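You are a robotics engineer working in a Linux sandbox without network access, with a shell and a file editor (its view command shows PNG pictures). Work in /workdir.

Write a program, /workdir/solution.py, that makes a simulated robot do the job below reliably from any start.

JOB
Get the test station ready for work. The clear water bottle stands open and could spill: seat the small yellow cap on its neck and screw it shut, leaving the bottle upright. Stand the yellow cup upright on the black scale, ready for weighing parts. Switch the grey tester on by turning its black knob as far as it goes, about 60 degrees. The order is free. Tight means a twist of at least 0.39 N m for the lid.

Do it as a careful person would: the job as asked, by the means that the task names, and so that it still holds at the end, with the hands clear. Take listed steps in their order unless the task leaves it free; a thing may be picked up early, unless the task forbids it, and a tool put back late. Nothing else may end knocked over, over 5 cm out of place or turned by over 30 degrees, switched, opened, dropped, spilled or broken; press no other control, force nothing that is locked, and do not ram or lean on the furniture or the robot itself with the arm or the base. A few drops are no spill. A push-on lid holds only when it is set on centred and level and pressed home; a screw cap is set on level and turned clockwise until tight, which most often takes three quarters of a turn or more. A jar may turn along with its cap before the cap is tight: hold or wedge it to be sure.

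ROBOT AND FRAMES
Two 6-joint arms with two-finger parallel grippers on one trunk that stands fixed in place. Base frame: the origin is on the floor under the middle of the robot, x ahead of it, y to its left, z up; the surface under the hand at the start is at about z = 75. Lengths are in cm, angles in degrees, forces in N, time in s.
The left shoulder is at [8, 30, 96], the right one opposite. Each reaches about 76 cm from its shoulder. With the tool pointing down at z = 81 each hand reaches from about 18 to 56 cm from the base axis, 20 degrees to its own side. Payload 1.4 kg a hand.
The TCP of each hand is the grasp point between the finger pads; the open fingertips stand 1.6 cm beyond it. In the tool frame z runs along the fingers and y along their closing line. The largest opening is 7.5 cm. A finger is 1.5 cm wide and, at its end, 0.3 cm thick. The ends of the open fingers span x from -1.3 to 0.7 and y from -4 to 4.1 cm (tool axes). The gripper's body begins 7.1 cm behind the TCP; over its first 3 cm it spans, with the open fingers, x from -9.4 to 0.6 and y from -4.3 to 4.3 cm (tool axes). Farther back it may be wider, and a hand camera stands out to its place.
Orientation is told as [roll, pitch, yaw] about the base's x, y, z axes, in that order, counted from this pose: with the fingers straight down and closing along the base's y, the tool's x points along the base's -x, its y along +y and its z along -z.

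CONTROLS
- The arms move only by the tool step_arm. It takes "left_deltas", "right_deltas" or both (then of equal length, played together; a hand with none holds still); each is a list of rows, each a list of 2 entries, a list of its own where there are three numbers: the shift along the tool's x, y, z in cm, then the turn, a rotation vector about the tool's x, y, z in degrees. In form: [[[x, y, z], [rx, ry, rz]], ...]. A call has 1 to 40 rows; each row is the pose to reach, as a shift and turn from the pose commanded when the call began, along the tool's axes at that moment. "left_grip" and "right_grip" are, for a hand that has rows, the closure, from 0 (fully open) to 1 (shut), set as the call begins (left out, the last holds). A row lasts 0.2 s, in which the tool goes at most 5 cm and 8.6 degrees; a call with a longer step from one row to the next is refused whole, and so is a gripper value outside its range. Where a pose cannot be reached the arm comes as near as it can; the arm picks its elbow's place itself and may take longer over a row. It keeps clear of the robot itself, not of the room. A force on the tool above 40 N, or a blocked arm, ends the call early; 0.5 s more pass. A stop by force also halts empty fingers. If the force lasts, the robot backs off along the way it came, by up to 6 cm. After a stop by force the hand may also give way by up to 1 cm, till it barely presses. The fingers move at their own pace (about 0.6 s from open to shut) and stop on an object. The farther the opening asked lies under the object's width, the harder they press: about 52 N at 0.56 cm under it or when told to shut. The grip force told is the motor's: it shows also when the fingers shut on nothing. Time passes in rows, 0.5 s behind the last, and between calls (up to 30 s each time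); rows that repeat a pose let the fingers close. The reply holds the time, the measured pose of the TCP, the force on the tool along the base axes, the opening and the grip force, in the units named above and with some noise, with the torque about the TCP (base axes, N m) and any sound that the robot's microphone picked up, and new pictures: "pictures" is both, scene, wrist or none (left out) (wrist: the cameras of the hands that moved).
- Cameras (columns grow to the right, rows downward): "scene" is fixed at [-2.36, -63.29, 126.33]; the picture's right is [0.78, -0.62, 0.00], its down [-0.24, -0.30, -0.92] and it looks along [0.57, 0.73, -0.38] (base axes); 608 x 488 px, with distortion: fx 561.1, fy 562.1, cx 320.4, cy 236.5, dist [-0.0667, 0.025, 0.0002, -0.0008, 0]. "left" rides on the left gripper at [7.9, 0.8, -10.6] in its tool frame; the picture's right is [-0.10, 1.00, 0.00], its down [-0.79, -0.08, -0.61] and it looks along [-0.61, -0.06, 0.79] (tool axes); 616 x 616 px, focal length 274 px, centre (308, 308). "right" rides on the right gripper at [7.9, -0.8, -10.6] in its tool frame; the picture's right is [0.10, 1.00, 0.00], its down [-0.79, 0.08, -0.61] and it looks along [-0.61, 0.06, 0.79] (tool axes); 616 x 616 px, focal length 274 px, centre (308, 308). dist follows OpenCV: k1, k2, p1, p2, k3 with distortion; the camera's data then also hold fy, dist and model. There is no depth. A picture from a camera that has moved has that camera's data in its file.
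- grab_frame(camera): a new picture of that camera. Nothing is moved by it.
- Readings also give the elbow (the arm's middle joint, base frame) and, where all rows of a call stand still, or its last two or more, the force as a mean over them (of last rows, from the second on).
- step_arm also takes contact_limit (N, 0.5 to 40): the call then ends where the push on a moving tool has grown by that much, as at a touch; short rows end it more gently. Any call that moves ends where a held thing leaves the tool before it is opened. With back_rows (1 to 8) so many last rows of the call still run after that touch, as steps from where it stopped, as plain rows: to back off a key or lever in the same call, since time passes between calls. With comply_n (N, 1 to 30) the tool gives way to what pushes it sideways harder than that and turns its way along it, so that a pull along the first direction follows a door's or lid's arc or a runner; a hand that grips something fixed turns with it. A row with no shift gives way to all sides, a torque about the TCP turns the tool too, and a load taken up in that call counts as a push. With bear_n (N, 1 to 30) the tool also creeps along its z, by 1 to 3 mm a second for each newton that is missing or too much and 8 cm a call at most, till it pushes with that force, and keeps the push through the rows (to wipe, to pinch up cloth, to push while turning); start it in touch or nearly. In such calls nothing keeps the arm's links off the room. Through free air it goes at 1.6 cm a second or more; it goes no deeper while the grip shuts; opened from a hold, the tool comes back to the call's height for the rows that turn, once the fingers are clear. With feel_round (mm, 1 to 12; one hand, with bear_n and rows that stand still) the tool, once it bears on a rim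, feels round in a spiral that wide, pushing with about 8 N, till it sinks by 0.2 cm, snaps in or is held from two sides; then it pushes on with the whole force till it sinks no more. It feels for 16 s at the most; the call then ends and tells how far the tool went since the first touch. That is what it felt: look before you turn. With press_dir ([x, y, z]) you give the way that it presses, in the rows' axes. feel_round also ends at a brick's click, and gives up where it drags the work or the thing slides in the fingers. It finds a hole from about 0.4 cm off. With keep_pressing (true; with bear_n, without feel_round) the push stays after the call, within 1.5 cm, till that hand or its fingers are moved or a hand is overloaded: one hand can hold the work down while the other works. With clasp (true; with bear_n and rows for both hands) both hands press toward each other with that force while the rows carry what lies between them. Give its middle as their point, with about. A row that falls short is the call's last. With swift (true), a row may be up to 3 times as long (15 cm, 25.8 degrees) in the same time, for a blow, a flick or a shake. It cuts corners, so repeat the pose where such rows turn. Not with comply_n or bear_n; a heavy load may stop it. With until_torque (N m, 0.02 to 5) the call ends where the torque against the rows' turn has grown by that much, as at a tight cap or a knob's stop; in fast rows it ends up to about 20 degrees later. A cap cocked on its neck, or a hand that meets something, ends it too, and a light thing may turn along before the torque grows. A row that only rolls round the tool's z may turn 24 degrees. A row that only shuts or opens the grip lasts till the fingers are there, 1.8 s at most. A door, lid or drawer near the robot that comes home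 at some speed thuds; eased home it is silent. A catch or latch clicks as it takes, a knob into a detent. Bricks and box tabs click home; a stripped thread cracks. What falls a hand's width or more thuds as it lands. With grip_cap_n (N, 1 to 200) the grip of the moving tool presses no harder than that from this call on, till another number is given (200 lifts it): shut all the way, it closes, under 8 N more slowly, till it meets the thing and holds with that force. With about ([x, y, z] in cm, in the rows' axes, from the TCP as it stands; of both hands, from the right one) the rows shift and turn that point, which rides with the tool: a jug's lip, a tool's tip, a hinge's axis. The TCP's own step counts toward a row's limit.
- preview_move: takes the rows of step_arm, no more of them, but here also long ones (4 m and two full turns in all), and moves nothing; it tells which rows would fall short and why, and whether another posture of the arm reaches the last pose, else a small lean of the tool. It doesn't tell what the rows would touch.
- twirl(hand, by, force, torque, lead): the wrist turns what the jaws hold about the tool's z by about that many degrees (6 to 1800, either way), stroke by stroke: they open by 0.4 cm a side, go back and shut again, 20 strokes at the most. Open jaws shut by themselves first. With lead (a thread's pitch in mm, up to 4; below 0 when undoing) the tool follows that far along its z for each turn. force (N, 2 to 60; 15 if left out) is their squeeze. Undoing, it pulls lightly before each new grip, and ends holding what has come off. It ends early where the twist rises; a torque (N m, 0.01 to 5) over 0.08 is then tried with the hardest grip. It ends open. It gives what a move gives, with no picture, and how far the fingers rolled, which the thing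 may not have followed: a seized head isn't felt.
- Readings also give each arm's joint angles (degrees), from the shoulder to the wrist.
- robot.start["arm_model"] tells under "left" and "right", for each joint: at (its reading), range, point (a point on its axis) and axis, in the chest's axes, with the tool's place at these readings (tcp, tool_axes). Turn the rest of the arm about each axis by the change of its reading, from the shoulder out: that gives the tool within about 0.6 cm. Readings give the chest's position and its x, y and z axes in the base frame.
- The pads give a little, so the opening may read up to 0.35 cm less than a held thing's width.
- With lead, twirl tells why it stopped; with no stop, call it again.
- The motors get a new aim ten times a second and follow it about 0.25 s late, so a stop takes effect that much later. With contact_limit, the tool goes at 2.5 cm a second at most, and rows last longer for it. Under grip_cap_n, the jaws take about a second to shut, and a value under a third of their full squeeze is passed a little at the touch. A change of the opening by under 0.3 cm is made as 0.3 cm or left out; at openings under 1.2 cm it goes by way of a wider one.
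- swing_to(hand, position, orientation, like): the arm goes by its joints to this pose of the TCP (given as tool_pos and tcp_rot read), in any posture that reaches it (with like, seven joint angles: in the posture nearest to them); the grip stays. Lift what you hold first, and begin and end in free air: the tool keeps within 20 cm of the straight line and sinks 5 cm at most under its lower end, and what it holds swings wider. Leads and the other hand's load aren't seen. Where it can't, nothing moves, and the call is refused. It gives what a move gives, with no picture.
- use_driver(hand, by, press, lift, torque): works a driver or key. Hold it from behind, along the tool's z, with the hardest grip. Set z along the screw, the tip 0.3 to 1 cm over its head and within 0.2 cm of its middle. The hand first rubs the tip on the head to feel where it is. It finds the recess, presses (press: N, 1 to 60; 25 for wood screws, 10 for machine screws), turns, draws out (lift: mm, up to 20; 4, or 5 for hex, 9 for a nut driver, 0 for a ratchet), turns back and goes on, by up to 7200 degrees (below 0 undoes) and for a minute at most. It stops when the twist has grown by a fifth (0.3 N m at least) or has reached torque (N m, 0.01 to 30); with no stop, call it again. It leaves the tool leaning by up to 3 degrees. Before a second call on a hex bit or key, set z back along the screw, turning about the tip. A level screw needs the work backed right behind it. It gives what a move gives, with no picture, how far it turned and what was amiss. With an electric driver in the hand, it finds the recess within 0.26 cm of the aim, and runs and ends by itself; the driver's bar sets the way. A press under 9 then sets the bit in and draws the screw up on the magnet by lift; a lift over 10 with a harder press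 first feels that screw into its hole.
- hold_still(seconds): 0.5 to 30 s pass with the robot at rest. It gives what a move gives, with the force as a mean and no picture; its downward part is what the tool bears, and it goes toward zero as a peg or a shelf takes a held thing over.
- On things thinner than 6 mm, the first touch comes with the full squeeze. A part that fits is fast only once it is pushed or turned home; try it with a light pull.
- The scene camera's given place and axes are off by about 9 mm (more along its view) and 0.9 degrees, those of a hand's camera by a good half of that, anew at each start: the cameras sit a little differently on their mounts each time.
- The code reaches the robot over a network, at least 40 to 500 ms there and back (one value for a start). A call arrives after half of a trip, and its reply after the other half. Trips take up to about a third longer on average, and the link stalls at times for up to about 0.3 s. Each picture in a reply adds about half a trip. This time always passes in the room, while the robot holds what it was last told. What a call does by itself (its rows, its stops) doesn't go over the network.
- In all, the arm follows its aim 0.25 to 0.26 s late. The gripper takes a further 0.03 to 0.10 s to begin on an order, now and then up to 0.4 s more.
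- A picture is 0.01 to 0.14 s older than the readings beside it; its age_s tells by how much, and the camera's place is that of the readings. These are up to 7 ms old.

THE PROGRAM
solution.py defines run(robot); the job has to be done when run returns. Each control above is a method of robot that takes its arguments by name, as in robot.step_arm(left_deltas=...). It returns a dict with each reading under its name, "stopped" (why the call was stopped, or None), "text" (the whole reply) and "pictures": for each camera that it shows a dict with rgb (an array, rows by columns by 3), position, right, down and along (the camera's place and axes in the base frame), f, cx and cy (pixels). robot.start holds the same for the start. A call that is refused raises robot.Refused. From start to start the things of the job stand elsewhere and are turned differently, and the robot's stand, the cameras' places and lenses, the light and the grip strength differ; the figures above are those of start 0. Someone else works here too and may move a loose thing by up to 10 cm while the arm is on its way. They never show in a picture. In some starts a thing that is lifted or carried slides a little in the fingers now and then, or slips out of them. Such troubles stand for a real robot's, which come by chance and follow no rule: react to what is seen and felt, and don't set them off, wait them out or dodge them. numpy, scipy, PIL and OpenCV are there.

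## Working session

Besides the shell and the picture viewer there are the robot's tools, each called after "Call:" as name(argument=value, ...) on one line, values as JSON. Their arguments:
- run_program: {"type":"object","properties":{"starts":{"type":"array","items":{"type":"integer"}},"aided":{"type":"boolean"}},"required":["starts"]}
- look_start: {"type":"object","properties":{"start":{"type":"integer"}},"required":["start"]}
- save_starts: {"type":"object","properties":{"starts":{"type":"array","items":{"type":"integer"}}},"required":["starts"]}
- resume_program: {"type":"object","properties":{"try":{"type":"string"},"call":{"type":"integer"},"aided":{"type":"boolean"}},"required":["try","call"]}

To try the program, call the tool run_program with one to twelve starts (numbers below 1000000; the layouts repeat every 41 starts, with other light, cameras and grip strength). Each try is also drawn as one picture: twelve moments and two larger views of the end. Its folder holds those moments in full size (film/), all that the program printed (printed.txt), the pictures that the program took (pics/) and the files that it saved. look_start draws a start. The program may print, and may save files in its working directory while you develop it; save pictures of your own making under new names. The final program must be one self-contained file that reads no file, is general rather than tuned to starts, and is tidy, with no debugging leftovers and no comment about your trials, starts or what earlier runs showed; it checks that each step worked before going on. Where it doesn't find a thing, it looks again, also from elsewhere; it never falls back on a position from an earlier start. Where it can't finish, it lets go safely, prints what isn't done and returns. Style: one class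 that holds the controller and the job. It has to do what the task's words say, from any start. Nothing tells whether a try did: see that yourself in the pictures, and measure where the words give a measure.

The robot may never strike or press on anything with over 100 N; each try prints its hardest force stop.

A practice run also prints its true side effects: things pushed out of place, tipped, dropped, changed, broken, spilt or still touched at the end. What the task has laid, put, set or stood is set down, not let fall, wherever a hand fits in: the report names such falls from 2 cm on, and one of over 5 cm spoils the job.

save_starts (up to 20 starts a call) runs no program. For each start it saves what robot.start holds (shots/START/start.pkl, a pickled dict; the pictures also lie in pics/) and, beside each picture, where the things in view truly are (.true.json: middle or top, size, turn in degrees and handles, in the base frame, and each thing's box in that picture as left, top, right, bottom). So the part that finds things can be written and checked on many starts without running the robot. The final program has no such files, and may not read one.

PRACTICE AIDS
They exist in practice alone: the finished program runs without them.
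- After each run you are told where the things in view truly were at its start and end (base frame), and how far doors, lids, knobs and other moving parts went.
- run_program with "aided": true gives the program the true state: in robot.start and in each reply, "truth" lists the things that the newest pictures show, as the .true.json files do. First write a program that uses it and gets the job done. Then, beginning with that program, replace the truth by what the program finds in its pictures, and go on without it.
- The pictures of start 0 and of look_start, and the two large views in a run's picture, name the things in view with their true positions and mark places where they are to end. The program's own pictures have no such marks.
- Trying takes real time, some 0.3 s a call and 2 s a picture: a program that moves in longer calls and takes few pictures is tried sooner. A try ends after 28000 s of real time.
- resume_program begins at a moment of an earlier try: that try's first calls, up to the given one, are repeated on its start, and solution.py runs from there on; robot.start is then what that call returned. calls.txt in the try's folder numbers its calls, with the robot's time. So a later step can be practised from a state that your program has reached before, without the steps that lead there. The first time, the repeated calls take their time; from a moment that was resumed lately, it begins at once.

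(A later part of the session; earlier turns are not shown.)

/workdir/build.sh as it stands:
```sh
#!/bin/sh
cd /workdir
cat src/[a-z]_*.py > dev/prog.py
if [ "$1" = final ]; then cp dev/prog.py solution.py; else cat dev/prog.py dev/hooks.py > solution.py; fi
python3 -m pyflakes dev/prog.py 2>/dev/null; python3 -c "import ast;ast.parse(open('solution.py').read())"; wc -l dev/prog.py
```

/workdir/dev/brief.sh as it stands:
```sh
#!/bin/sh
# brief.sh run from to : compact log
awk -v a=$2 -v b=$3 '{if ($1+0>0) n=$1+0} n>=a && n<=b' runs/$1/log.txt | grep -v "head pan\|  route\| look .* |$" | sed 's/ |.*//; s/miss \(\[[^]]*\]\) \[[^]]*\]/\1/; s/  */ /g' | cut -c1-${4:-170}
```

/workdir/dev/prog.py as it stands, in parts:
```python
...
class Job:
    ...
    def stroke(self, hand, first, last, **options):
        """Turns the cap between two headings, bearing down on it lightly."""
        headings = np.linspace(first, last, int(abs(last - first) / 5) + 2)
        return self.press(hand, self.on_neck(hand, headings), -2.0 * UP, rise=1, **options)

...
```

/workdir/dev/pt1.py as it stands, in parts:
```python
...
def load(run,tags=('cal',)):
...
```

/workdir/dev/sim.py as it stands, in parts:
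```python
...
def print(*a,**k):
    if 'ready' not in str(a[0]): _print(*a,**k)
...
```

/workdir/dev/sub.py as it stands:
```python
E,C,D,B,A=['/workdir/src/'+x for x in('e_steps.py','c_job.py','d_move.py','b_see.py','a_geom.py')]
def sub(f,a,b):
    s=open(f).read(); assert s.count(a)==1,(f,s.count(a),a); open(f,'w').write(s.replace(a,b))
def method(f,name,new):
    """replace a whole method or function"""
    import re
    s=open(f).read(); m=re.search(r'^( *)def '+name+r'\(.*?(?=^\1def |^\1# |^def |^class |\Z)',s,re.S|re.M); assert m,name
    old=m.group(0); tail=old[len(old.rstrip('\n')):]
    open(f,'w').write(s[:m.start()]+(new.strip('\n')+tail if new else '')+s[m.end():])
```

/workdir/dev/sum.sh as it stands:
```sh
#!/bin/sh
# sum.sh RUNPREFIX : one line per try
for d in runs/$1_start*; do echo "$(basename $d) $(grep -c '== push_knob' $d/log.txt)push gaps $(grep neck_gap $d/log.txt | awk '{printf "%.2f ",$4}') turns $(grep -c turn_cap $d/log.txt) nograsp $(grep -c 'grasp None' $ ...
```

Call:
run_program(starts=[4102,4104,4106,4107,4109,4110,4112,4113,4115,4117,4118,4119], aided=true)

```text
start 4102: the program ran to its end; ended at 349 s after 152 calls; force stops 0; side effects: none; picture: runs/039_start4102/film.png
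truly, at the start (base frame, cm): plastic cup middle [30.3, -9.5, 80.0], turned -174.0 degrees; bench scale pan top [62.8, -23.2, 76.8], turned -135.0 degrees; tester power knob middle [74.2, -6.6, 79.0], turned to 0.0 degrees (shut 0.0, open 60.0); water bottle middle [50.5, 8.8, 85.6], turned -18.0 degrees; batch card middle [33.9, -32.5, 75.1], turned -131.0 degrees; rubber stamp middle [43.8, -39.6, 78.9], turned -125.0 degrees; test switch lever middle [42.5, -21.2, 75.3], turned to -0.0 degrees (shut 0.0, open 16.0); marker pen middle [49.5, -32.5, 75.9], turned -50.0 degrees; test switch middle [43.5, -20.2, 75.3], turned -135.0 degrees; bench scale tare button middle [51.5, -19.7, 76.9], slid to -0.0 (shut 0.0, open 0.2); sponge middle [38.2, -49.5, 76.6]; ink pad middle [25.3, -42.6, 75.8], turned -135.0 degrees; bench scale middle [61.5, -21.9, 75.9], turned -135.0 degrees; switch wire middle [54.2, -10.7, 75.1]; switch wire middle [52.9, -9.4, 75.1]; lid middle [62.9, 20.5, 75.6], turned -135.0 degrees
truly, at the end (base frame, cm): plastic cup middle [64.0, -23.1, 81.8], turned 163.0 degrees; bench scale pan top [62.8, -23.2, 76.8], turned -135.0 degrees; tester power knob middle [74.2, -6.6, 79.0], turned to 60.0 degrees (shut 0.0, open 60.0); water bottle middle [50.2, 8.7, 85.6], turned -26.0 degrees; ink pad middle [25.3, -42.6, 75.8], turned -135.0 degrees; batch card middle [33.9, -32.5, 75.1], turned -131.0 degrees; rubber stamp middle [43.8, -39.6, 78.9], turned -125.0 degrees; sponge middle [38.2, -49.5, 76.6]; pliers middle [24.0, -54.0, 75.8], turned -40.0 degrees; marker pen middle [49.5, -32.5, 75.9], turned -50.0 degrees; test switch lever middle [42.5, -21.2, 75.3], turned to -0.0 degrees (shut 0.0, open 16.0); test switch middle [43.5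, -20.2, 75.3], turned -135.0 degrees; lid middle [50.2, 8.7, 96.0], turned -26.0 degrees; bench scale tare button middle [51.5, -19.7, 76.9], slid to -0.0 (shut 0.0, open 0.2); parts bin middle [49.1, -66.1, 81.2], turned -135.0 degrees; parts bin middle [61.9, -53.4, 81.2], turned -135.0 degrees
truly, parts that move: tester power knob turns from 0 (shut) to 60 (open) degrees: 0 at the start, 0 to 60 on the way, 60 at the end; test switch lever turns from 0 (shut) to 16 (open) degrees: -0 at the start, -0 to -0 on the way, -0 at the end; bench scale tare button slides from 0 (shut) to 2 (open) mm: -0 at the start, -0 to -0 on the way, -0 at the end
Trouble: the cup has been moved.
The test station is ready.

start 4104: the program ran to its end; ended at 377 s after 153 calls; force stops 0; side effects: none; picture: runs/039_start4104/film.png
truly, at the start (base frame, cm): plastic cup middle [41.6, -6.4, 80.0], turned -162.0 degrees; bench scale pan top [59.3, -26.7, 76.8], turned -135.0 degrees; tester power knob middle [70.7, -10.1, 79.0], turned to 0.0 degrees (shut 0.0, open 60.0); water bottle middle [56.4, 6.3, 85.6], turned -48.0 degrees; test switch lever middle [39.0, -24.7, 75.3], turned to -0.0 degrees (shut 0.0, open 16.0); test switch middle [39.9, -23.7, 75.3], turned -135.0 degrees; marker pen middle [46.0, -36.1, 75.9], turned -50.0 degrees; bench scale tare button middle [48.0, -23.3, 76.9], slid to -0.0 (shut 0.0, open 0.2); rubber stamp middle [40.3, -43.1, 78.9], turned -125.0 degrees; batch card middle [30.4, -36.1, 75.1], turned -131.0 degrees; bench scale middle [58.0, -25.5, 75.9], turned -135.0 degrees; switch wire middle [50.7, -14.2, 75.1]; switch wire middle [49.4, -12.9, 75.1]; sponge middle [34.6, -53.0, 76.6]; lid middle [59.4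, 17.0, 75.6], turned -135.0 degrees; ink pad middle [21.8, -46.1, 75.8], turned -135.0 degrees
truly, at the end (base frame, cm): plastic cup middle [60.1, -26.7, 81.8], turned 164.0 degrees; bench scale pan top [59.3, -26.7, 76.8], turned -135.0 degrees; tester power knob middle [70.7, -10.1, 79.0], turned to 60.0 degrees (shut 0.0, open 60.0); water bottle middle [56.5, 6.3, 85.6], turned -47.0 degrees; rubber stamp middle [40.3, -43.1, 78.9], turned -125.0 degrees; batch card middle [30.4, -36.1, 75.1], turned -131.0 degrees; ink pad middle [21.8, -46.1, 75.8], turned -135.0 degrees; sponge middle [34.6, -53.0, 76.6]; marker pen middle [46.0, -36.1, 75.9], turned -50.0 degrees; test switch lever middle [39.0, -24.7, 75.3], turned to -0.0 degrees (shut 0.0, open 16.0); test switch middle [39.9, -23.7, 75.3], turned -135.0 degrees; pliers middle [20.4, -57.6, 75.8], turned -40.0 degrees; bench scale tare button middle [48.0, -23.3, 76.9], slid to -0.0 (shut 0.0, open 0.2); bench scale middle [58.0, -25.5, 75.9], turned -135.0 degrees; lid middle [56.5, 6.3, 96.0], turned 43.0 degrees; switch wire middle [50.7, -14.2, 75.1]
truly, parts that move: tester power knob turns from 0 (shut) to 60 (open) degrees: 0 at the start, 0 to 60 on the way, 60 at the end; test switch lever turns from 0 (shut) to 16 (open) degrees: -0 at the start, -0 to -0 on the way, -0 at the end; bench scale tare button slides from 0 (shut) to 2 (open) mm: -0 at the start, -0 to -0 on the way, -0 at the end
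The test station is ready.

start 4106: the program ran to its end; ended at 321 s after 154 calls; force stops 0; side effects: none; picture: runs/039_start4106/film.png
truly, at the start (base frame, cm): plastic cup middle [31.4, -13.6, 80.0], turned 125.0 degrees; bench scale pan top [62.8, -23.2, 76.8], turned -135.0 degrees; tester power knob middle [74.2, -6.6, 79.0], turned to 0.0 degrees (shut 0.0, open 60.0); water bottle middle [47.8, 7.5, 85.6], turned 8.0 degrees; batch card middle [33.9, -32.5, 75.1], turned -131.0 degrees; rubber stamp middle [43.8, -39.6, 78.9], turned -125.0 degrees; test switch lever middle [42.5, -21.2, 75.3], turned to -0.0 degrees (shut 0.0, open 16.0); marker pen middle [49.5, -32.5, 75.9], turned -50.0 degrees; test switch middle [43.5, -20.2, 75.3], turned -135.0 degrees; bench scale tare button middle [51.5, -19.7, 76.9], slid to -0.0 (shut 0.0, open 0.2); sponge middle [38.2, -49.5, 76.6]; ink pad middle [25.3, -42.6, 75.8], turned -135.0 degrees; bench scale middle [61.5, -21.9, 75.9], turned -135.0 degrees; switch wire middle [54.2, -10.7, 75.1]; switch wire middle [52.9, -9.4, 75.1]; lid middle [62.9, 20.5, 75.6], turned -135.0 degrees
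truly, at the end (base frame, cm): plastic cup middle [63.5, -23.1, 81.8], turned 86.0 degrees; bench scale pan top [62.8, -23.2, 76.8], turned -135.0 degrees; tester power knob middle [74.2, -6.6, 79.0], turned to 60.0 degrees (shut 0.0, open 60.0); water bottle middle [47.7, 7.6, 85.6], turned -4.0 degrees; ink pad middle [25.3, -42.6, 75.8], turned -135.0 degrees; batch card middle [33.9, -32.5, 75.1], turned -131.0 degrees; rubber stamp middle [43.8, -39.6, 78.9], turned -125.0 degrees; sponge middle [38.2, -49.5, 76.6]; pliers middle [24.0, -54.0, 75.8], turned -40.0 degrees; marker pen middle [49.5, -32.5, 75.9], turned -50.0 degrees; test switch lever middle [42.5, -21.2, 75.3], turned to -0.0 degrees (shut 0.0, open 16.0); test switch middle [43.5, -20.2, 75.3], turned -135.0 degrees; lid middle [47.7, 7.6, 96.0], turned -54.0 degrees; bench scale tare button middle [51.5, -19.7, 76.9], slid to -0.0 (shut 0.0, open 0.2); parts bin middle [49.1, -66.1, 81.2], turned -135.0 degrees; parts bin middle [61.9, -53.4, 81.2], turned -135.0 degrees
truly, parts that move: tester power knob turns from 0 (shut) to 60 (open) degrees: 0 at the start, 0 to 60 on the way, 60 at the end; test switch lever turns from 0 (shut) to 16 (open) degrees: -0 at the start, -0 to -0 on the way, -0 at the end; bench scale tare button slides from 0 (shut) to 2 (open) mm: -0 at the start, -0 to -0 on the way, -0 at the end; tenth switch lever turns from 0 (shut) to 16 (open) degrees: -0 at the start, -0 to -0 on the way, -0 at the end
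Trouble: the cup has been moved.
The test station is ready.

start 4107: the program ran to its end; ended at 322 s after 153 calls; force stops 0; side effects: none; picture: runs/039_start4107/film.png
truly, at the start (base frame, cm): plastic cup middle [48.3, -4.9, 80.0], turned 166.0 degrees; bench scale pan top [62.8, -23.2, 76.8], turned -135.0 degrees; tester power knob middle [74.2, -6.6, 79.0], turned to 0.0 degrees (shut 0.0, open 60.0); water bottle middle [44.5, 6.0, 85.6], turned 29.0 degrees; batch card middle [33.9, -32.5, 75.1], turned -131.0 degrees; rubber stamp middle [43.8, -39.6, 78.9], turned -125.0 degrees; test switch lever middle [42.5, -21.2, 75.3], turned to -0.0 degrees (shut 0.0, open 16.0); marker pen middle [49.5, -32.5, 75.9], turned -50.0 degrees; test switch middle [43.5, -20.2, 75.3], turned -135.0 degrees; bench scale tare button middle [51.5, -19.7, 76.9], slid to -0.0 (shut 0.0, open 0.2); sponge middle [38.2, -49.5, 76.6]; ink pad middle [25.3, -42.6, 75.8], turned -135.0 degrees; bench scale middle [61.5, -21.9, 75.9], turned -135.0 degrees; switch wire middle [54.2, -10.7, 75.1]; lid middle [62.9, 20.5, 75.6], turned -135.0 degrees; switch wire middle [52.9, -9.4, 75.1]
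truly, at the end (base frame, cm): plastic cup middle [63.5, -23.1, 81.8], turned 125.0 degrees; bench scale pan top [62.8, -23.2, 76.8], turned -135.0 degrees; tester power knob middle [74.2, -6.6, 79.0], turned to 60.0 degrees (shut 0.0, open 60.0); water bottle middle [44.6, 6.2, 85.6], turned 18.0 degrees; ink pad middle [25.3, -42.6, 75.8], turned -135.0 degrees; batch card middle [33.9, -32.5, 75.1], turned -131.0 degrees; rubber stamp middle [43.8, -39.6, 78.9], turned -125.0 degrees; sponge middle [38.2, -49.5, 76.6]; pliers middle [24.0, -54.0, 75.8], turned -40.0 degrees; lid middle [44.6, 6.2, 96.0], turned -32.0 degrees; test switch lever middle [42.5, -21.2, 75.3], turned to -0.0 degrees (shut 0.0, open 16.0); marker pen middle [49.5, -32.5, 75.9], turned -50.0 degrees; test switch middle [43.5, -20.2, 75.3], turned -135.0 degrees; bench scale tare button middle [51.5, -19.7, 76.9], slid to -0.0 (shut 0.0, open 0.2); parts bin middle [49.1, -66.1, 81.2], turned -135.0 degrees
truly, parts that move: tester power knob turns from 0 (shut) to 60 (open) degrees: 0 at the start, 0 to 60 on the way, 60 at the end; test switch lever turns from 0 (shut) to 16 (open) degrees: -0 at the start, -0 to -0 on the way, -0 at the end; bench scale tare button slides from 0 (shut) to 2 (open) mm: -0 at the start, -0 to -0 on the way, -0 at the end; tenth switch lever turns from 0 (shut) to 16 (open) degrees: -0 at the start, -0 to -0 on the way, -0 at the end; first switch lever turns from 0 (shut) to 16 (open) degrees: -0 at the start, -0 to -0 on the way, -0 at the end
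The test station is ready.

start 4109: the program ran to its end; ended at 337 s after 161 calls; force stops 0; side effects: none; picture: runs/039_start4109/film.png
truly, at the start (base frame, cm): plastic cup middle [37.8, -12.2, 80.0], turned -3.0 degrees; bench scale pan top [62.8, -23.2, 76.8], turned -135.0 degrees; tester power knob middle [74.2, -6.6, 79.0], turned to 0.0 degrees (shut 0.0, open 60.0); water bottle middle [49.3, 3.7, 85.6], turned -56.0 degrees; batch card middle [33.9, -32.5, 75.1], turned -131.0 degrees; rubber stamp middle [43.8, -39.6, 78.9], turned -125.0 degrees; test switch lever middle [42.5, -21.2, 75.3], turned to -0.0 degrees (shut 0.0, open 16.0); marker pen middle [49.5, -32.5, 75.9], turned -50.0 degrees; test switch middle [43.5, -20.2, 75.3], turned -135.0 degrees; bench scale tare button middle [51.5, -19.7, 76.9], slid to -0.0 (shut 0.0, open 0.2); sponge middle [38.2, -49.5, 76.6]; ink pad middle [25.3, -42.6, 75.8], turned -135.0 degrees; bench scale middle [61.5, -21.9, 75.9], turned -135.0 degrees; switch wire middle [54.2, -10.7, 75.1]; switch wire middle [52.9, -9.4, 75.1]; lid middle [62.9, 20.5, 75.6], turned -135.0 degrees
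truly, at the end (base frame, cm): plastic cup middle [63.7, -23.0, 81.8], turned -22.0 degrees; bench scale pan top [62.8, -23.2, 76.8], turned -135.0 degrees; tester power knob middle [74.2, -6.6, 79.0], turned to 60.0 degrees (shut 0.0, open 60.0); water bottle middle [49.3, 3.8, 85.6], turned -77.0 degrees; ink pad middle [25.3, -42.6, 75.8], turned -135.0 degrees; batch card middle [33.9, -32.5, 75.1], turned -131.0 degrees; rubber stamp middle [43.8, -39.6, 78.9], turned -125.0 degrees; sponge middle [38.2, -49.5, 76.6]; pliers middle [24.0, -54.0, 75.8], turned -40.0 degrees; marker pen middle [49.5, -32.5, 75.9], turned -50.0 degrees; test switch lever middle [42.5, -21.2, 75.3], turned to -0.0 degrees (shut 0.0, open 16.0); test switch middle [43.5, -20.2, 75.3], turned -135.0 degrees; bench scale tare button middle [51.5, -19.7, 76.9], slid to -0.0 (shut 0.0, open 0.2); lid middle [49.3, 3.8, 96.0], turned -50.0 degrees; parts bin middle [49.1, -66.1, 81.2], turned -135.0 degrees; parts bin middle [61.9, -53.4, 81.2], turned -135.0 degrees
truly, parts that move: tester power knob turns from 0 (shut) to 60 (open) degrees: 0 at the start, 0 to 60 on the way, 60 at the end; test switch lever turns from 0 (shut) to 16 (open) degrees: -0 at the start, -0 to -0 on the way, -0 at the end; bench scale tare button slides from 0 (shut) to 2 (open) mm: -0 at the start, -0 to -0 on the way, -0 at the end; tenth switch lever turns from 0 (shut) to 16 (open) degrees: -0 at the start, -0 to -0 on the way, -0 at the end; first switch lever turns from 0 (shut) to 16 (open) degrees: -0 at the start, -0 to -0 on the way, -0 at the end
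Trouble: the cup has been moved.
The test station is ready.

start 4110: the program ran to its end; ended at 343 s after 156 calls; force stops 0; side effects: none; picture: runs/039_start4110/film.png
truly, at the start (base frame, cm): plastic cup middle [42.8, -20.5, 80.0], turned 61.0 degrees; bench scale pan top [70.8, -2.0, 76.8], turned -90.0 degrees; tester power knob middle [67.1, 17.8, 79.0], turned to 0.0 degrees (shut 0.0, open 60.0); water bottle middle [42.6, 8.6, 85.6], turned 126.0 degrees; lid middle [40.0, 29.0, 75.6], turned -90.0 degrees; thin wire end middle [39.7, 34.8, 75.1], turned -79.0 degrees; batch card middle [57.0, -29.0, 75.1], turned -86.0 degrees; plug block middle [56.7, 33.8, 75.7], turned -91.0 degrees; switch wire middle [38.6, 47.3, 75.1]; ink pad middle [58.0, -42.2, 75.8], turned -90.0 degrees; plug block middle [60.3, 34.3, 75.4], turned -86.0 degrees; black wire middle [57.4, 41.1, 75.3]; test switch middle [55.0, -13.5, 75.3], turned -90.0 degrees; tenth switch lever middle [41.1, 51.9, 75.3], turned to -0.0 degrees (shut 0.0, open 16.0); red wire middle [59.1, 41.4, 75.3]; first switch lever middle [35.0, 52.1, 75.3], turned to -0.0 degrees (shut 0.0, open 16.0)
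truly, at the end (base frame, cm): plastic cup middle [71.4, -2.1, 81.8], turned 90.0 degrees; bench scale pan top [70.8, -2.0, 76.8], turned -90.0 degrees; tester power knob middle [67.1, 17.8, 79.0], turned to 60.0 degrees (shut 0.0, open 60.0); water bottle middle [42.9, 8.9, 85.6], turned 120.0 degrees; switch wire middle [38.6, 47.3, 75.1]; lid middle [42.9, 8.9, 96.0], turned 21.0 degrees; micro switch middle [35.0, 53.5, 75.3], turned -90.0 degrees; micro switch middle [41.1, 53.2, 75.4], turned -91.0 degrees; plug block middle [56.7, 33.8, 75.7], turned -91.0 degrees; ink pad middle [58.0, -42.2, 75.8], turned -90.0 degrees; black wire middle [57.4, 41.1, 75.3]; switch wire middle [38.2, 65.3, 75.1]; batch card middle [57.0, -29.0, 75.1], turned -86.0 degrees; switch wire middle [42.0, 64.4, 75.2]; red wire middle [59.1, 41.4, 75.3]; switch wire middle [40.8, 65.7, 75.3]
truly, parts that move: tester power knob turns from 0 (shut) to 60 (open) degrees: 0 at the start, 0 to 60 on the way, 60 at the end; tenth switch lever turns from 0 (shut) to 16 (open) degrees: -0 at the start, -0 to -0 on the way, -0 at the end; first switch lever turns from 0 (shut) to 16 (open) degrees: -0 at the start, -0 to -0 on the way, -0 at the end; bench scale tare button slides from 0 (shut) to 2 (open) mm: -0 at the start, -0 to -0 on the way, -0 at the end; test switch lever turns from 0 (shut) to 16 (open) degrees: -0 at the start, -0 to -0 on the way, -0 at the end
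The test station is ready.

start 4112: the program ran to its end; ended at 331 s after 151 calls; force stops 0; side effects: none; picture: runs/039_start4112/film.png
truly, at the start (base frame, cm): plastic cup middle [39.4, -8.8, 80.0], turned -172.0 degrees; bench scale pan top [62.8, -23.2, 76.8], turned -135.0 degrees; tester power knob middle [74.2, -6.6, 79.0], turned to 0.0 degrees (shut 0.0, open 60.0); water bottle middle [56.4, 10.1, 85.6], turned -80.0 degrees; batch card middle [33.9, -32.5, 75.1], turned -131.0 degrees; rubber stamp middle [43.8, -39.6, 78.9], turned -125.0 degrees; test switch lever middle [42.5, -21.2, 75.3], turned to -0.0 degrees (shut 0.0, open 16.0); marker pen middle [49.5, -32.5, 75.9], turned -50.0 degrees; test switch middle [43.5, -20.2, 75.3], turned -135.0 degrees; sponge middle [38.2, -49.5, 76.6]; ink pad middle [25.3, -42.6, 75.8], turned -135.0 degrees; bench scale middle [61.5, -21.9, 75.9], turned -135.0 degrees; switch wire middle [54.2, -10.7, 75.1]; switch wire middle [52.9, -9.4, 75.1]; lid middle [62.9, 20.5, 75.6], turned -135.0 degrees; pliers middle [24.0, -54.0, 75.8], turned -40.0 degrees
truly, at the end (base frame, cm): plastic cup middle [63.4, -23.1, 81.8], turned 160.0 degrees; bench scale pan top [62.8, -23.2, 76.8], turned -135.0 degrees; tester power knob middle [74.2, -6.6, 79.0], turned to 60.0 degrees (shut 0.0, open 60.0); water bottle middle [56.0, 9.6, 85.6], turned -98.0 degrees; ink pad middle [25.3, -42.6, 75.8], turned -135.0 degrees; batch card middle [33.9, -32.5, 75.1], turned -131.0 degrees; rubber stamp middle [43.8, -39.6, 78.9], turned -125.0 degrees; sponge middle [38.2, -49.5, 76.6]; pliers middle [24.0, -54.0, 75.8], turned -40.0 degrees; marker pen middle [49.5, -32.5, 75.9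], turned -50.0 degrees; test switch lever middle [42.5, -21.2, 75.3], turned to -0.0 degrees (shut 0.0, open 16.0); test switch middle [43.5, -20.2, 75.3], turned -135.0 degrees; bench scale tare button middle [51.5, -19.7, 76.9], slid to -0.0 (shut 0.0, open 0.2); lid middle [56.0, 9.6, 96.0], turned 7.0 degrees; parts bin middle [49.1, -66.1, 81.2], turned -135.0 degrees; parts bin middle [61.9, -53.4, 81.2], turned -135.0 degrees
truly, parts that move: tester power knob turns from 0 (shut) to 60 (open) degrees: 0 at the start, 0 to 60 on the way, 60 at the end; test switch lever turns from 0 (shut) to 16 (open) degrees: -0 at the start, -0 to -0 on the way, -0 at the end; bench scale tare button slides from 0 (shut) to 2 (open) mm: -0 at the start, -0 to -0 on the way, -0 at the end
The test station is ready.

start 4113: the program ran to its end; ended at 318 s after 147 calls; force stops 0; side effects: none; picture: runs/039_start4113/film.png
truly, at the start (base frame, cm): plastic cup middle [33.2, 0.1, 80.0], turned -19.0 degrees; bench scale pan top [62.8, -23.2, 76.8], turned -135.0 degrees; tester power knob middle [74.2, -6.6, 79.0], turned to 0.0 degrees (shut 0.0, open 60.0); water bottle middle [47.7, 18.7, 85.6], turned 39.0 degrees; batch card middle [33.9, -32.5, 75.1], turned -131.0 degrees; rubber stamp middle [43.8, -39.6, 78.9], turned -125.0 degrees; test switch lever middle [42.5, -21.2, 75.3], turned to -0.0 degrees (shut 0.0, open 16.0); marker pen middle [49.5, -32.5, 75.9], turned -50.0 degrees; test switch middle [43.5, -20.2, 75.3], turned -135.0 degrees; bench scale tare button middle [51.5, -19.7, 76.9], slid to -0.0 (shut 0.0, open 0.2); sponge middle [38.2, -49.5, 76.6]; ink pad middle [25.3, -42.6, 75.8], turned -135.0 degrees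; bench scale middle [61.5, -21.9, 75.9], turned -135.0 degrees; switch wire middle [54.2, -10.7, 75.1]; switch wire middle [52.9, -9.4, 75.1]; lid middle [62.9, 20.5, 75.6], turned -135.0 degrees
truly, at the end (base frame, cm): plastic cup middle [63.5, -23.4, 81.8], turned -65.0 degrees; bench scale pan top [62.8, -23.2, 76.8], turned -135.0 degrees; tester power knob middle [74.2, -6.6, 79.0], turned to 60.0 degrees (shut 0.0, open 60.0); water bottle middle [47.7, 18.7, 85.6], turned 33.0 degrees; lid middle [47.7, 18.7, 96.0], turned 5.0 degrees; ink pad middle [25.3, -42.6, 75.8], turned -135.0 degrees; batch card middle [33.9, -32.5, 75.1], turned -131.0 degrees; rubber stamp middle [43.8, -39.6, 78.9], turned -125.0 degrees; sponge middle [38.2, -49.5, 76.6]; pliers middle [24.0, -54.0, 75.8], turned -40.0 degrees; marker pen middle [49.5, -32.5, 75.9], turned -50.0 degrees; test switch lever middle [42.5, -21.2, 75.3], turned to -0.0 degrees (shut 0.0, open 16.0); test switch middle [43.5, -20.2, 75.3], turned -135.0 degrees; bench scale tare button middle [51.5, -19.7, 76.9], slid to -0.0 (shut 0.0, open 0.2); parts bin middle [49.1, -66.1, 81.2], turned -135.0 degrees; parts bin middle [61.9, -53.4, 81.2], turned -135.0 degrees
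truly, parts that move: tester power knob turns from 0 (shut) to 60 (open) degrees: 0 at the start, 0 to 60 on the way, 60 at the end; test switch lever turns from 0 (shut) to 16 (open) degrees: -0 at the start, -0 to -0 on the way, -0 at the end; bench scale tare button slides from 0 (shut) to 2 (open) mm: -0 at the start, -0 to -0 on the way, -0 at the end; first switch lever turns from 0 (shut) to 16 (open) degrees: -0 at the start, -0 to -0 on the way, -0 at the end; tenth switch lever turns from 0 (shut) to 16 (open) degrees: -0 at the start, -0 to -0 on the way, -0 at the end
The test station is ready.

start 4115: the program ran to its end; ended at 344 s after 148 calls; force stops 0; side effects: none; picture: runs/039_start4115/film.png
truly, at the start (base frame, cm): plastic cup middle [36.8, -0.1, 80.0], turned 21.0 degrees; bench scale pan top [59.3, -26.7, 76.8], turned -135.0 degrees; tester power knob middle [70.7, -10.1, 79.0], turned to 0.0 degrees (shut 0.0, open 60.0); water bottle middle [45.5, 7.1, 85.6], turned 5.0 degrees; test switch lever middle [39.0, -24.7, 75.3], turned to -0.0 degrees (shut 0.0, open 16.0); test switch middle [39.9, -23.7, 75.3], turned -135.0 degrees; marker pen middle [46.0, -36.1, 75.9], turned -50.0 degrees; bench scale tare button middle [48.0, -23.3, 76.9], slid to -0.0 (shut 0.0, open 0.2); rubber stamp middle [40.3, -43.1, 78.9], turned -125.0 degrees; batch card middle [30.4, -36.1, 75.1], turned -131.0 degrees; bench scale middle [58.0, -25.5, 75.9], turned -135.0 degrees; switch wire middle [50.7, -14.2, 75.1]; switch wire middle [49.4, -12.9, 75.1]; sponge middle [34.6, -53.0, 76.6]; lid middle [59.4, 17.0, 75.6], turned -135.0 degrees; ink pad middle [21.8, -46.1, 75.8], turned -135.0 degrees
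truly, at the end (base frame, cm): plastic cup middle [60.3, -26.7, 81.8], turned -20.0 degrees; bench scale pan top [59.3, -26.7, 76.8], turned -135.0 degrees; tester power knob middle [70.7, -10.1, 79.0], turned to 60.0 degrees (shut 0.0, open 60.0); water bottle middle [45.4, 7.0, 85.6], turned -9.0 degrees; rubber stamp middle [40.3, -43.1, 78.9], turned -125.0 degrees; batch card middle [30.4, -36.1, 75.1], turned -131.0 degrees; ink pad middle [21.8, -46.1, 75.8], turned -135.0 degrees; sponge middle [34.6, -53.0, 76.6]; marker pen middle [46.0, -36.1, 75.9], turned -50.0 degrees; test switch lever middle [39.0, -24.7, 75.3], turned to -0.0 degrees (shut 0.0, open 16.0); test switch middle [39.9, -23.7, 75.3], turned -135.0 degrees; lid middle [45.4, 7.0, 96.0], turned 7.0 degrees; bench scale tare button middle [48.0, -23.3, 76.9], slid to -0.0 (shut 0.0, open 0.2); pliers middle [20.4, -57.6, 75.8], turned -40.0 degrees; bench scale middle [58.0, -25.5, 75.9], turned -135.0 degrees; switch wire middle [50.7, -14.2, 75.1]
truly, parts that move: tester power knob turns from 0 (shut) to 60 (open) degrees: 0 at the start, 0 to 60 on the way, 60 at the end; test switch lever turns from 0 (shut) to 16 (open) degrees: -0 at the start, -0 to -0 on the way, -0 at the end; bench scale tare button slides from 0 (shut) to 2 (open) mm: -0 at the start, -0 to -0 on the way, -0 at the end; tenth switch lever turns from 0 (shut) to 16 (open) degrees: -0 at the start, -0 to -0 on the way, -0 at the end; first switch lever turns from 0 (shut) to 16 (open) degrees: -0 at the start, -0 to -0 on the way, -0 at the end
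The test station is ready.

start 4117: the program ran to its end; ended at 329 s after 158 calls; force stops 0; side effects: none; picture: runs/039_start4117/film.png
truly, at the start (base frame, cm): plastic cup middle [30.8, -1.7, 80.0], turned -7.0 degrees; bench scale pan top [59.3, -26.7, 76.8], turned -135.0 degrees; tester power knob middle [70.7, -10.1, 79.0], turned to 0.0 degrees (shut 0.0, open 60.0); water bottle middle [48.1, 21.2, 85.6], turned 39.0 degrees; test switch lever middle [39.0, -24.7, 75.3], turned to -0.0 degrees (shut 0.0, open 16.0); test switch middle [39.9, -23.7, 75.3], turned -135.0 degrees; marker pen middle [46.0, -36.1, 75.9], turned -50.0 degrees; bench scale tare button middle [48.0, -23.3, 76.9], slid to -0.0 (shut 0.0, open 0.2); rubber stamp middle [40.3, -43.1, 78.9], turned -125.0 degrees; batch card middle [30.4, -36.1, 75.1], turned -131.0 degrees; bench scale middle [58.0, -25.5, 75.9], turned -135.0 degrees; switch wire middle [50.7, -14.2, 75.1]; switch wire middle [49.4, -12.9, 75.1]; sponge middle [34.6, -53.0, 76.6]; lid middle [59.4, 17.0, 75.6], turned -135.0 degrees; ink pad middle [21.8, -46.1, 75.8], turned -135.0 degrees
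truly, at the end (base frame, cm): plastic cup middle [60.0, -26.6, 81.8], turned -50.0 degrees; bench scale pan top [59.3, -26.7, 76.8], turned -135.0 degrees; tester power knob middle [70.7, -10.1, 79.0], turned to 60.0 degrees (shut 0.0, open 60.0); water bottle middle [48.1, 21.1, 85.6], turned 35.0 degrees; lid middle [48.1, 21.1, 96.0], turned -171.0 degrees; rubber stamp middle [40.3, -43.1, 78.9], turned -125.0 degrees; batch card middle [30.4, -36.1, 75.1], turned -131.0 degrees; ink pad middle [21.8, -46.1, 75.8], turned -135.0 degrees; sponge middle [34.6, -53.0, 76.6]; marker pen middle [46.0, -36.1, 75.9], turned -50.0 degrees; test switch lever middle [39.0, -24.7, 75.3], turned to -0.0 degrees (shut 0.0, open 16.0); test switch middle [39.9, -23.7, 75.3], turned -135.0 degrees; bench scale tare button middle [48.0, -23.3, 76.9], slid to -0.0 (shut 0.0, open 0.2); pliers middle [20.4, -57.6, 75.8], turned -40.0 degrees; bench scale middle [58.0, -25.5, 75.9], turned -135.0 degrees; switch wire middle [50.7, -14.2, 75.1]
truly, parts that move: tester power knob turns from 0 (shut) to 60 (open) degrees: 0 at the start, 0 to 60 on the way, 60 at the end; test switch lever turns from 0 (shut) to 16 (open) degrees: -0 at the start, -0 to -0 on the way, -0 at the end; bench scale tare button slides from 0 (shut) to 2 (open) mm: -0 at the start, -0 to -0 on the way, -0 at the end; tenth switch lever turns from 0 (shut) to 16 (open) degrees: -0 at the start, -0 to -0 on the way, -0 at the end; first switch lever turns from 0 (shut) to 16 (open) degrees: -0 at the start, -0 to -0 on the way, -0 at the end
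The test station is ready.

start 4118: the program ran to its end; ended at 345 s after 155 calls; force stops 0; side effects: none; picture: runs/039_start4118/film.png
truly, at the start (base frame, cm): plastic cup middle [39.8, -2.2, 80.0], turned 154.0 degrees; bench scale pan top [62.8, -23.2, 76.8], turned -135.0 degrees; tester power knob middle [74.2, -6.6, 79.0], turned to 0.0 degrees (shut 0.0, open 60.0); water bottle middle [52.5, 3.7, 85.6], turned -124.0 degrees; batch card middle [33.9, -32.5, 75.1], turned -131.0 degrees; rubber stamp middle [43.8, -39.6, 78.9], turned -125.0 degrees; test switch lever middle [42.5, -21.2, 75.3], turned to -0.0 degrees (shut 0.0, open 16.0); marker pen middle [49.5, -32.5, 75.9], turned -50.0 degrees; test switch middle [43.5, -20.2, 75.3], turned -135.0 degrees; bench scale tare button middle [51.5, -19.7, 76.9], slid to -0.0 (shut 0.0, open 0.2); sponge middle [38.2, -49.5, 76.6]; ink pad middle [25.3, -42.6, 75.8], turned -135.0 degrees; bench scale middle [61.5, -21.9, 75.9], turned -135.0 degrees; switch wire middle [54.2, -10.7, 75.1]; lid middle [62.9, 20.5, 75.6], turned -135.0 degrees; switch wire middle [52.9, -9.4, 75.1]
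truly, at the end (base frame, cm): plastic cup middle [63.6, -23.2, 81.8], turned 106.0 degrees; bench scale pan top [62.8, -23.2, 76.8], turned -135.0 degrees; tester power knob middle [74.2, -6.6, 79.0], turned to 60.0 degrees (shut 0.0, open 60.0); water bottle middle [52.5, 3.4, 85.6], turned -125.0 degrees; ink pad middle [25.3, -42.6, 75.8], turned -135.0 degrees; batch card middle [33.9, -32.5, 75.1], turned -131.0 degrees; rubber stamp middle [43.8, -39.6, 78.9], turned -125.0 degrees; sponge middle [38.2, -49.5, 76.6]; pliers middle [24.0, -54.0, 75.8], turned -40.0 degrees; marker pen middle [49.5, -32.5, 75.9], turned -50.0 degrees; test switch lever middle [42.5, -21.2, 75.3], turned to -0.0 degrees (shut 0.0, open 16.0); test switch middle [43.5, -20.2, 75.3], turned -135.0 degrees; bench scale tare button middle [51.5, -19.7, 76.9], slid to -0.0 (shut 0.0, open 0.2); lid middle [52.5, 3.4, 96.0], turned -34.0 degrees; parts bin middle [49.1, -66.1, 81.2], turned -135.0 degrees; parts bin middle [61.9, -53.4, 81.2], turned -135.0 degrees
truly, parts that move: tester power knob turns from 0 (shut) to 60 (open) degrees: 0 at the start, 0 to 60 on the way, 60 at the end; test switch lever turns from 0 (shut) to 16 (open) degrees: -0 at the start, -0 to -0 on the way, -0 at the end; bench scale tare button slides from 0 (shut) to 2 (open) mm: -0 at the start, -0 to -0 on the way, -0 at the end; tenth switch lever turns from 0 (shut) to 16 (open) degrees: -0 at the start, -0 to -0 on the way, -0 at the end; first switch lever turns from 0 (shut) to 16 (open) degrees: -0 at the start, -0 to -0 on the way, -0 at the end
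The test station is ready.

start 4119: the program ran to its end; ended at 357 s after 158 calls; force stops 0; side effects: none; picture: runs/039_start4119/film.png
truly, at the start (base frame, cm): plastic cup middle [39.7, -8.1, 80.0], turned 37.0 degrees; bench scale pan top [62.8, -23.2, 76.8], turned -135.0 degrees; tester power knob middle [74.2, -6.6, 79.0], turned to 0.0 degrees (shut 0.0, open 60.0); water bottle middle [59.6, 8.7, 85.6], turned 168.0 degrees; batch card middle [33.9, -32.5, 75.1], turned -131.0 degrees; rubber stamp middle [43.8, -39.6, 78.9], turned -125.0 degrees; marker pen middle [49.5, -32.5, 75.9], turned -50.0 degrees; test switch lever middle [42.5, -21.2, 75.3], turned to -0.0 degrees (shut 0.0, open 16.0); test switch middle [43.5, -20.2, 75.3], turned -135.0 degrees; bench scale tare button middle [51.5, -19.7, 76.9], slid to -0.0 (shut 0.0, open 0.2); sponge middle [38.2, -49.5, 76.6]; ink pad middle [25.3, -42.6, 75.8], turned -135.0 degrees; bench scale middle [61.5, -21.9, 75.9], turned -135.0 degrees; switch wire middle [54.2, -10.7, 75.1]; switch wire middle [52.9, -9.4, 75.1]; lid middle [62.9, 20.5, 75.6], turned -135.0 degrees
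truly, at the end (base frame, cm): plastic cup middle [63.5, -23.1, 81.8], turned 7.0 degrees; bench scale pan top [62.8, -23.2, 76.8], turned -135.0 degrees; tester power knob middle [74.2, -6.6, 79.0], turned to 60.0 degrees (shut 0.0, open 60.0); water bottle middle [59.7, 8.7, 85.6], turned 167.0 degrees; ink pad middle [25.3, -42.6, 75.8], turned -135.0 degrees; batch card middle [33.9, -32.5, 75.1], turned -131.0 degrees; rubber stamp middle [43.8, -39.6, 78.9], turned -125.0 degrees; sponge middle [38.2, -49.5, 76.6]; pliers middle [24.0, -54.0, 75.8], turned -40.0 degrees; marker pen middle [49.5, -32.5, 75.9], turned -50.0 degrees; test switch lever middle [42.5, -21.2, 75.3], turned to -0.0 degrees (shut 0.0, open 16.0); test switch middle [43.5, -20.2, 75.3], turned -135.0 degrees; bench scale tare button middle [51.5, -19.7, 76.9], slid to -0.0 (shut 0.0, open 0.2); lid middle [59.7, 8.7, 96.0], turned 32.0 degrees; parts bin middle [49.1, -66.1, 81.2], turned -135.0 degrees; parts bin middle [61.9, -53.4, 81.2], turned -135.0 degrees
truly, parts that move: tester power knob turns from 0 (shut) to 60 (open) degrees: 0 at the start, 0 to 60 on the way, 60 at the end; test switch lever turns from 0 (shut) to 16 (open) degrees: -0 at the start, -0 to -0 on the way, -0 at the end; bench scale tare button slides from 0 (shut) to 2 (open) mm: -0 at the start, -0 to -0 on the way, -0 at the end
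The test station is ready.
```

```bash
cd /workdir; dev/sum.sh 039
```

```text
039_start4102 1push gaps 0.52 0.40 0.24  turns 4 nograsp 0 reach 0 veto 0 EVENT cup moved [30.3 -9.5 80. ] -> [37.2 -4. 80. ] tilt 0 calls 43 45;!! take the cup has been moved; cpu 23 calls 152
039_start4104 1push gaps 0.44 0.40 0.24  turns 4 nograsp 0 reach 0 veto 0  cpu 20 calls 153
039_start4106 1push gaps 0.48 0.40 0.20  turns 4 nograsp 0 reach 0 veto 0 EVENT cup moved [31.4 -13.6 80. ] -> [31.2 -3.6 80. ] tilt 0 calls 44 46;!! take the cup has been moved; cpu 23 calls 154
039_start4107 1push gaps 0.48 0.44 0.24  turns 4 nograsp 0 reach 0 veto 0 EVENT cap moved [44.7 6.1 96. ] -> [45.3 6.7 96.1] tilt 2 calls 135 142;EVENT cap moved [45.3 6.7 96.1] -> [44.6 6.2 96. ] tilt 0 calls 142 147; cpu 21 calls 153
039_start4109 1push gaps 0.48 0.40 0.20  turns 4 nograsp 0 reach 1 veto 0 EVENT cup moved [37.8 -12.2 80. ] -> [39.8 -7.5 80. ] tilt 0 calls 47 49;!! take the cup has been moved; cpu 23 calls 161
039_start4110 1push gaps 0.52 0.40 0.20  turns 4 nograsp 0 reach 0 veto 0  cpu 19 calls 156
039_start4112 1push gaps 0.48 0.40 0.24  turns 4 nograsp 1 reach 0 veto 0  cpu 20 calls 151
039_start4113 1push gaps 0.48 0.44 0.20  turns 4 nograsp 1 reach 0 veto 0  cpu 19 calls 147
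039_start4115 1push gaps 0.52 0.44 0.20  turns 4 nograsp 0 reach 0 veto 0  cpu 23 calls 148
039_start4117 1push gaps 0.48 0.52 0.24  turns 5 nograsp 0 reach 0 veto 0  cpu 20 calls 158
039_start4118 1push gaps 0.52 0.40 0.20  turns 4 nograsp 0 reach 0 veto 0  cpu 21 calls 155
039_start4119 1push gaps 0.52 0.40 0.24  turns 4 nograsp 1 reach 0 veto 0  cpu 20 calls 158
```

```bash
cd /workdir; export OMP_NUM_THREADS=1; cat > dev/twist.py <<'EOF'
import sys,glob,pickle,re,numpy as np
for d in sorted(sum((glob.glob(f'/workdir/runs/{a}*') for a in sys.argv[1:]),[])):
    log=pickle.load(open(d+'/log.pkl','rb'));txt=open(d+'/log.txt').read()
    ends=[int(m) for m in re.findall(r'^(\d+) +turn_cap',txt,re.M)]
    if not ends: continue
    grips=[int(m) for m in re.findall(r'^(\d+) \d+s grip . 0.0',txt,re.M)]
    end=ends[-1];beg=max(g for g in grips if g<end)
    L=[l for l in log if beg<=l['n']<=end];h=L[0]['hand'];o='left' if h=='right' else 'right'
    by=lambda l:[t['yaw'] for t in l['now'].get('truth') or [] if t['name']=='water bottle']
    ys=[y for l in log for y in by(l)]
    print(d[-9:],'bottle',round((ys[-1]-ys[0]+180)%360-180) if ys else '', 'grip',round(L[1]['now'][h+'_gripper_force']),round(L[1]['now'][o+'_gripper_force']),'|',' '.join(f"{l['now'][h+'_torque'][2]*100:.0f}/{-l['now'][o+'_torque'][2]*100:.0f}" for l in L[1:]))
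EOF
python3 dev/twist.py 036 038 039
```

```text
_start246 bottle -6 grip 51 37 | 121/102 129/110 40/55
_start254 bottle -21 grip 60 39 | 134/117 130/119 57/61
_start260 bottle -15 grip 53 38 | 117/112 117/107 56/68
_start262 bottle -2 grip 52 40 | 96/95 116/100 44/58
_start275 bottle 0 grip 52 40 | 126/106 134/110 73/86
_start279 bottle -9 grip 56 44 | 120/115 107/91 19/28
_start280 bottle -2 grip 59 39 | 151/133 141/123 46/63
_start257 bottle -5 grip 53 39 | 104/103 105/107 57/67
_start275 bottle 0 grip 51 39 | 114/83 122/104 61/79
_start280 bottle -3 grip 59 36 | 146/123 133/119 54/71
start4101 bottle -1 grip 53 36 | 94/90 97/84 34/47
start4103 bottle -15 grip 52 41 | 93/96 92/99 66/74
start4105 bottle -1 grip 50 40 | 103/88 108/95 25/49
start4102 bottle -8 grip 46 41 | 79/76 79/73 50/54
start4104 bottle 1 grip 48 39 | 93/78 100/84 36/39
start4106 bottle -12 grip 51 40 | 79/71 86/69 28/27
start4107 bottle -11 grip 58 35 | 8/2 88/69 23/27
start4109 bottle -21 grip 54 35 | 112/107 107/103 45/57
start4110 bottle -6 grip 55 34 | 116/103 104/91 35/47
start4112 bottle -18 grip 49 37 | 103/95 88/75 48/63
start4113 bottle -6 grip 53 38 | 100/95 90/85 29/40
start4115 bottle -14 grip 53 34 | 88/85 100/75 41/50
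start4117 bottle -4 grip 47 40 | 96/85 104/100 66/71
start4118 bottle -1 grip 54 34 | 118/113 127/112 46/57
start4119 bottle -1 grip 52 36 | 110/104 124/111 33/46
```

```bash
cd /workdir; export OMP_NUM_THREADS=1; cat > /tmp/ed.py <<'EOF'
exec(open('/workdir/dev/sub.py').read())
sub(E,'''        """Turns the cap between two headings, bearing down on it lightly."""
        headings = np.linspace(first, last, int(abs(last - first) / 5) + 2)''','''        """Turns the cap between two headings, bearing down on it lightly, and slowly enough to stop in time."""
        headings = np.linspace(first, last, int(abs(last - first) / 2) + 2)''')
EOF
python3 /tmp/ed.py; ./build.sh; dev/brief.sh 039_start4107 126 147 170 | grep -v "true bottle"; dev/brief.sh 039_start4109 44 56 170; grep "TEXT.*reach" runs/039_start4109/log.txt
```

```text
1486 dev/prog.py
126 268s go l [44.5 5.9 96.3 12.3 42.2 -0.4] [-0.02 0. -0.01] F [-3 4 -1] Tz -0.06 -0.02 gap 4.54 
127 270s grip l 2.6 -> 3.04 45.8
128 271s grip l 0.0 -> 3.04 59.6
129 275s go l [44.9 6.4 96.2 -51.3 42.3 -0.8] [0.46 -0.32 0.74] F [-5 0 -1] Tz 0.43 -0.25 gap 3.04 
130 276s go l [44.9 6.5 96.2 -52.9 42.4 -1. ] [0.48 -0.23 0.73] F [-6 1 0] Tz 0.45 -0.36 gap 3.04 
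131 277s go l [45. 6.5 96.2 -56.1 42.2 -1.2] [0.52 -0.26 0.76] F [1 -3 2] Tz 0.55 -0.39 gap 3.04 
131 turn_cap 0.0s False 
132 278s grip l 4.5 -> 4.54 0.0
133 look l neck[0.55 -0.11]
 true cap [44.8, 6.1, 96.0] -11.0 0 
134 282s go l [44.6 5.8 96.2 12.6 42.6 0.1] [0. -0.05 -0.09] F [-4 4 -1] Tz -0.07 -0.04 gap 4.54 
135 look l neck[0.52 -0.06]
 true cap [44.7, 6.1, 96.0] -11.0 0 
136 284s go l [44.6 5.8 96.4 12. 42.3 -0.5] [0.04 -0.1 0.05] F [-2 3 0] Tz -0.01 -0.08 gap 4.54 
137 285s grip l 2.6 -> 3.04 46.8
138 287s grip l 0.0 -> 3.04 58.2
 TEXT 139 ['stopped in row 13 (left hand): the torque grew by the amount asked; the commanded pose is now the measured one']
139 291s go l [45.6 6.7 96.5 -33.1 43.1 -3. ] [1.11 -0.06 1.02] F [2 -2 0] Tz 0.08 -0.02 gap 3.02 stopped in row 13 (left hand): the torque grew by the amount asked; the 
140 292s go l [45.4 6.6 96.4 -33.9 43.4 -2.2] [1.04 -0.04 1.02] F [4 -5 2] Tz 0.88 -0.69 gap 3.02 
141 293s go l [45.2 6.6 96.4 -32.2 43.7 -1.3] [0.56 0.21 0.34] F [5 -1 2] Tz 0.23 -0.27 gap 3.02 
141 turn_cap 0.0s True 
EVENT cap moved [44.7 6.1 96. ] -> [45.3 6.7 96.1] tilt 2 calls 135 142
142 neck_gap 0.0s 0.24 
== let_go left
143 295s grip l 4.5 -> 4.51 0.1
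144 298s go l [44.7 6.4 100.1 -33.7 43.2 0.1] [-0.11 0.03 -0.1 ] F [0 0 -3] Tz 0.03 -0.06 gap 4.51 
== let_go right
145 299s grip r 7.5 -> 7.46 0.1
146 302s go r [41.2 -1. 86.6 60. 84.6 2.2] [-0.12 0.46 0.17] F [1 1 -3] Tz -0.05 0.04 gap 7.46 
EVENT cap moved [45.3 6.7 96.1] -> [44.6 6.2 96. ] tilt 0 calls 142 147
147 look l neck[0.6 -0.17]
 true cap [44.6, 6.2, 96.0] -32.0 0 
== search cup
44 104s go r [68.2 -8.4 96.6 -4.9 64.7 89.7] [0.06 -0.14 -0.09] F [-1 0 -3] Tz -0.02 0.0 gap 4.46 
45 106s go r [60.8 -12.3 99.1 7.5 51.6 74.2] [-0.08 -0. -0.28] F [2 2 -1] Tz -0.04 0.03 gap 4.46 
46 111s go r [37.8 -16. 92.8 29.9 35.2 8.9] [-0.12 0.08 -0.02] F [4 1 1] Tz -0.01 0.01 gap 4.46 
47 look r cup[0.1 -0.03] scale[0.08 0.01] tester[0.15 0.08]
48 115s go r [38.8 -15.7 88.3 28.8 35.2 7.8] [-0.02 -0.08 -0.01] F [1 -1 2] Tz -0.03 0.0 gap 4.46 
EVENT cup moved [37.8 -12.2 80. ] -> [39.8 -7.5 80. ] tilt 0 calls 47 49
49 look r cup[-0. -0.04] scale[0.08 0.02] tester[0.15 0.08]
!! take the cup has been moved
== weigh_cup
 plan no arm can take the cup to the 0.6 
 right [-0.5 -3.4 9.7 0. 45.2 6.6] 21.6
== take right cup [-0.49 -3.43 9.73 0. 45.19 6.63] 21.60710973431911
50 118s grip r 4.5 -> 4.46 0.0
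51 120s go r [39.8 -11.3 92.8 21.6 45.2 6.7] [0.12 -0.06 -0.01] F [0 0 -4] Tz 0.0 0.02 gap 4.46 
52 look r cup[0. -0.02] scale[0.09 0.02] tester[0.15 0.08]
53 124s go r [40.5 -10.9 88.2 21.4 45.1 6.6] [-0.07 -0.04 -0.03] F [0 1 2] Tz -0.02 0.03 gap 4.46 
54 look r cup[-0.05 -0.05] scale[0.09 0.02] tester[0.15 0.07]
55 127s go r [40.5 -10.9 84.7 21.5 45.2 6.7] [-0.05 -0. -0.04] F [-1 -1 3] Tz 0.03 0.05 gap 4.46 
56 131s grip r 0.0 -> 0.51 25.1
  TEXT 140 ["left hand out of reach, approached as far as the arm can: row 1 (row 1: the arm can't take that pose from this posture; short by 0.0 cm and 4.0 degrees)"]
```

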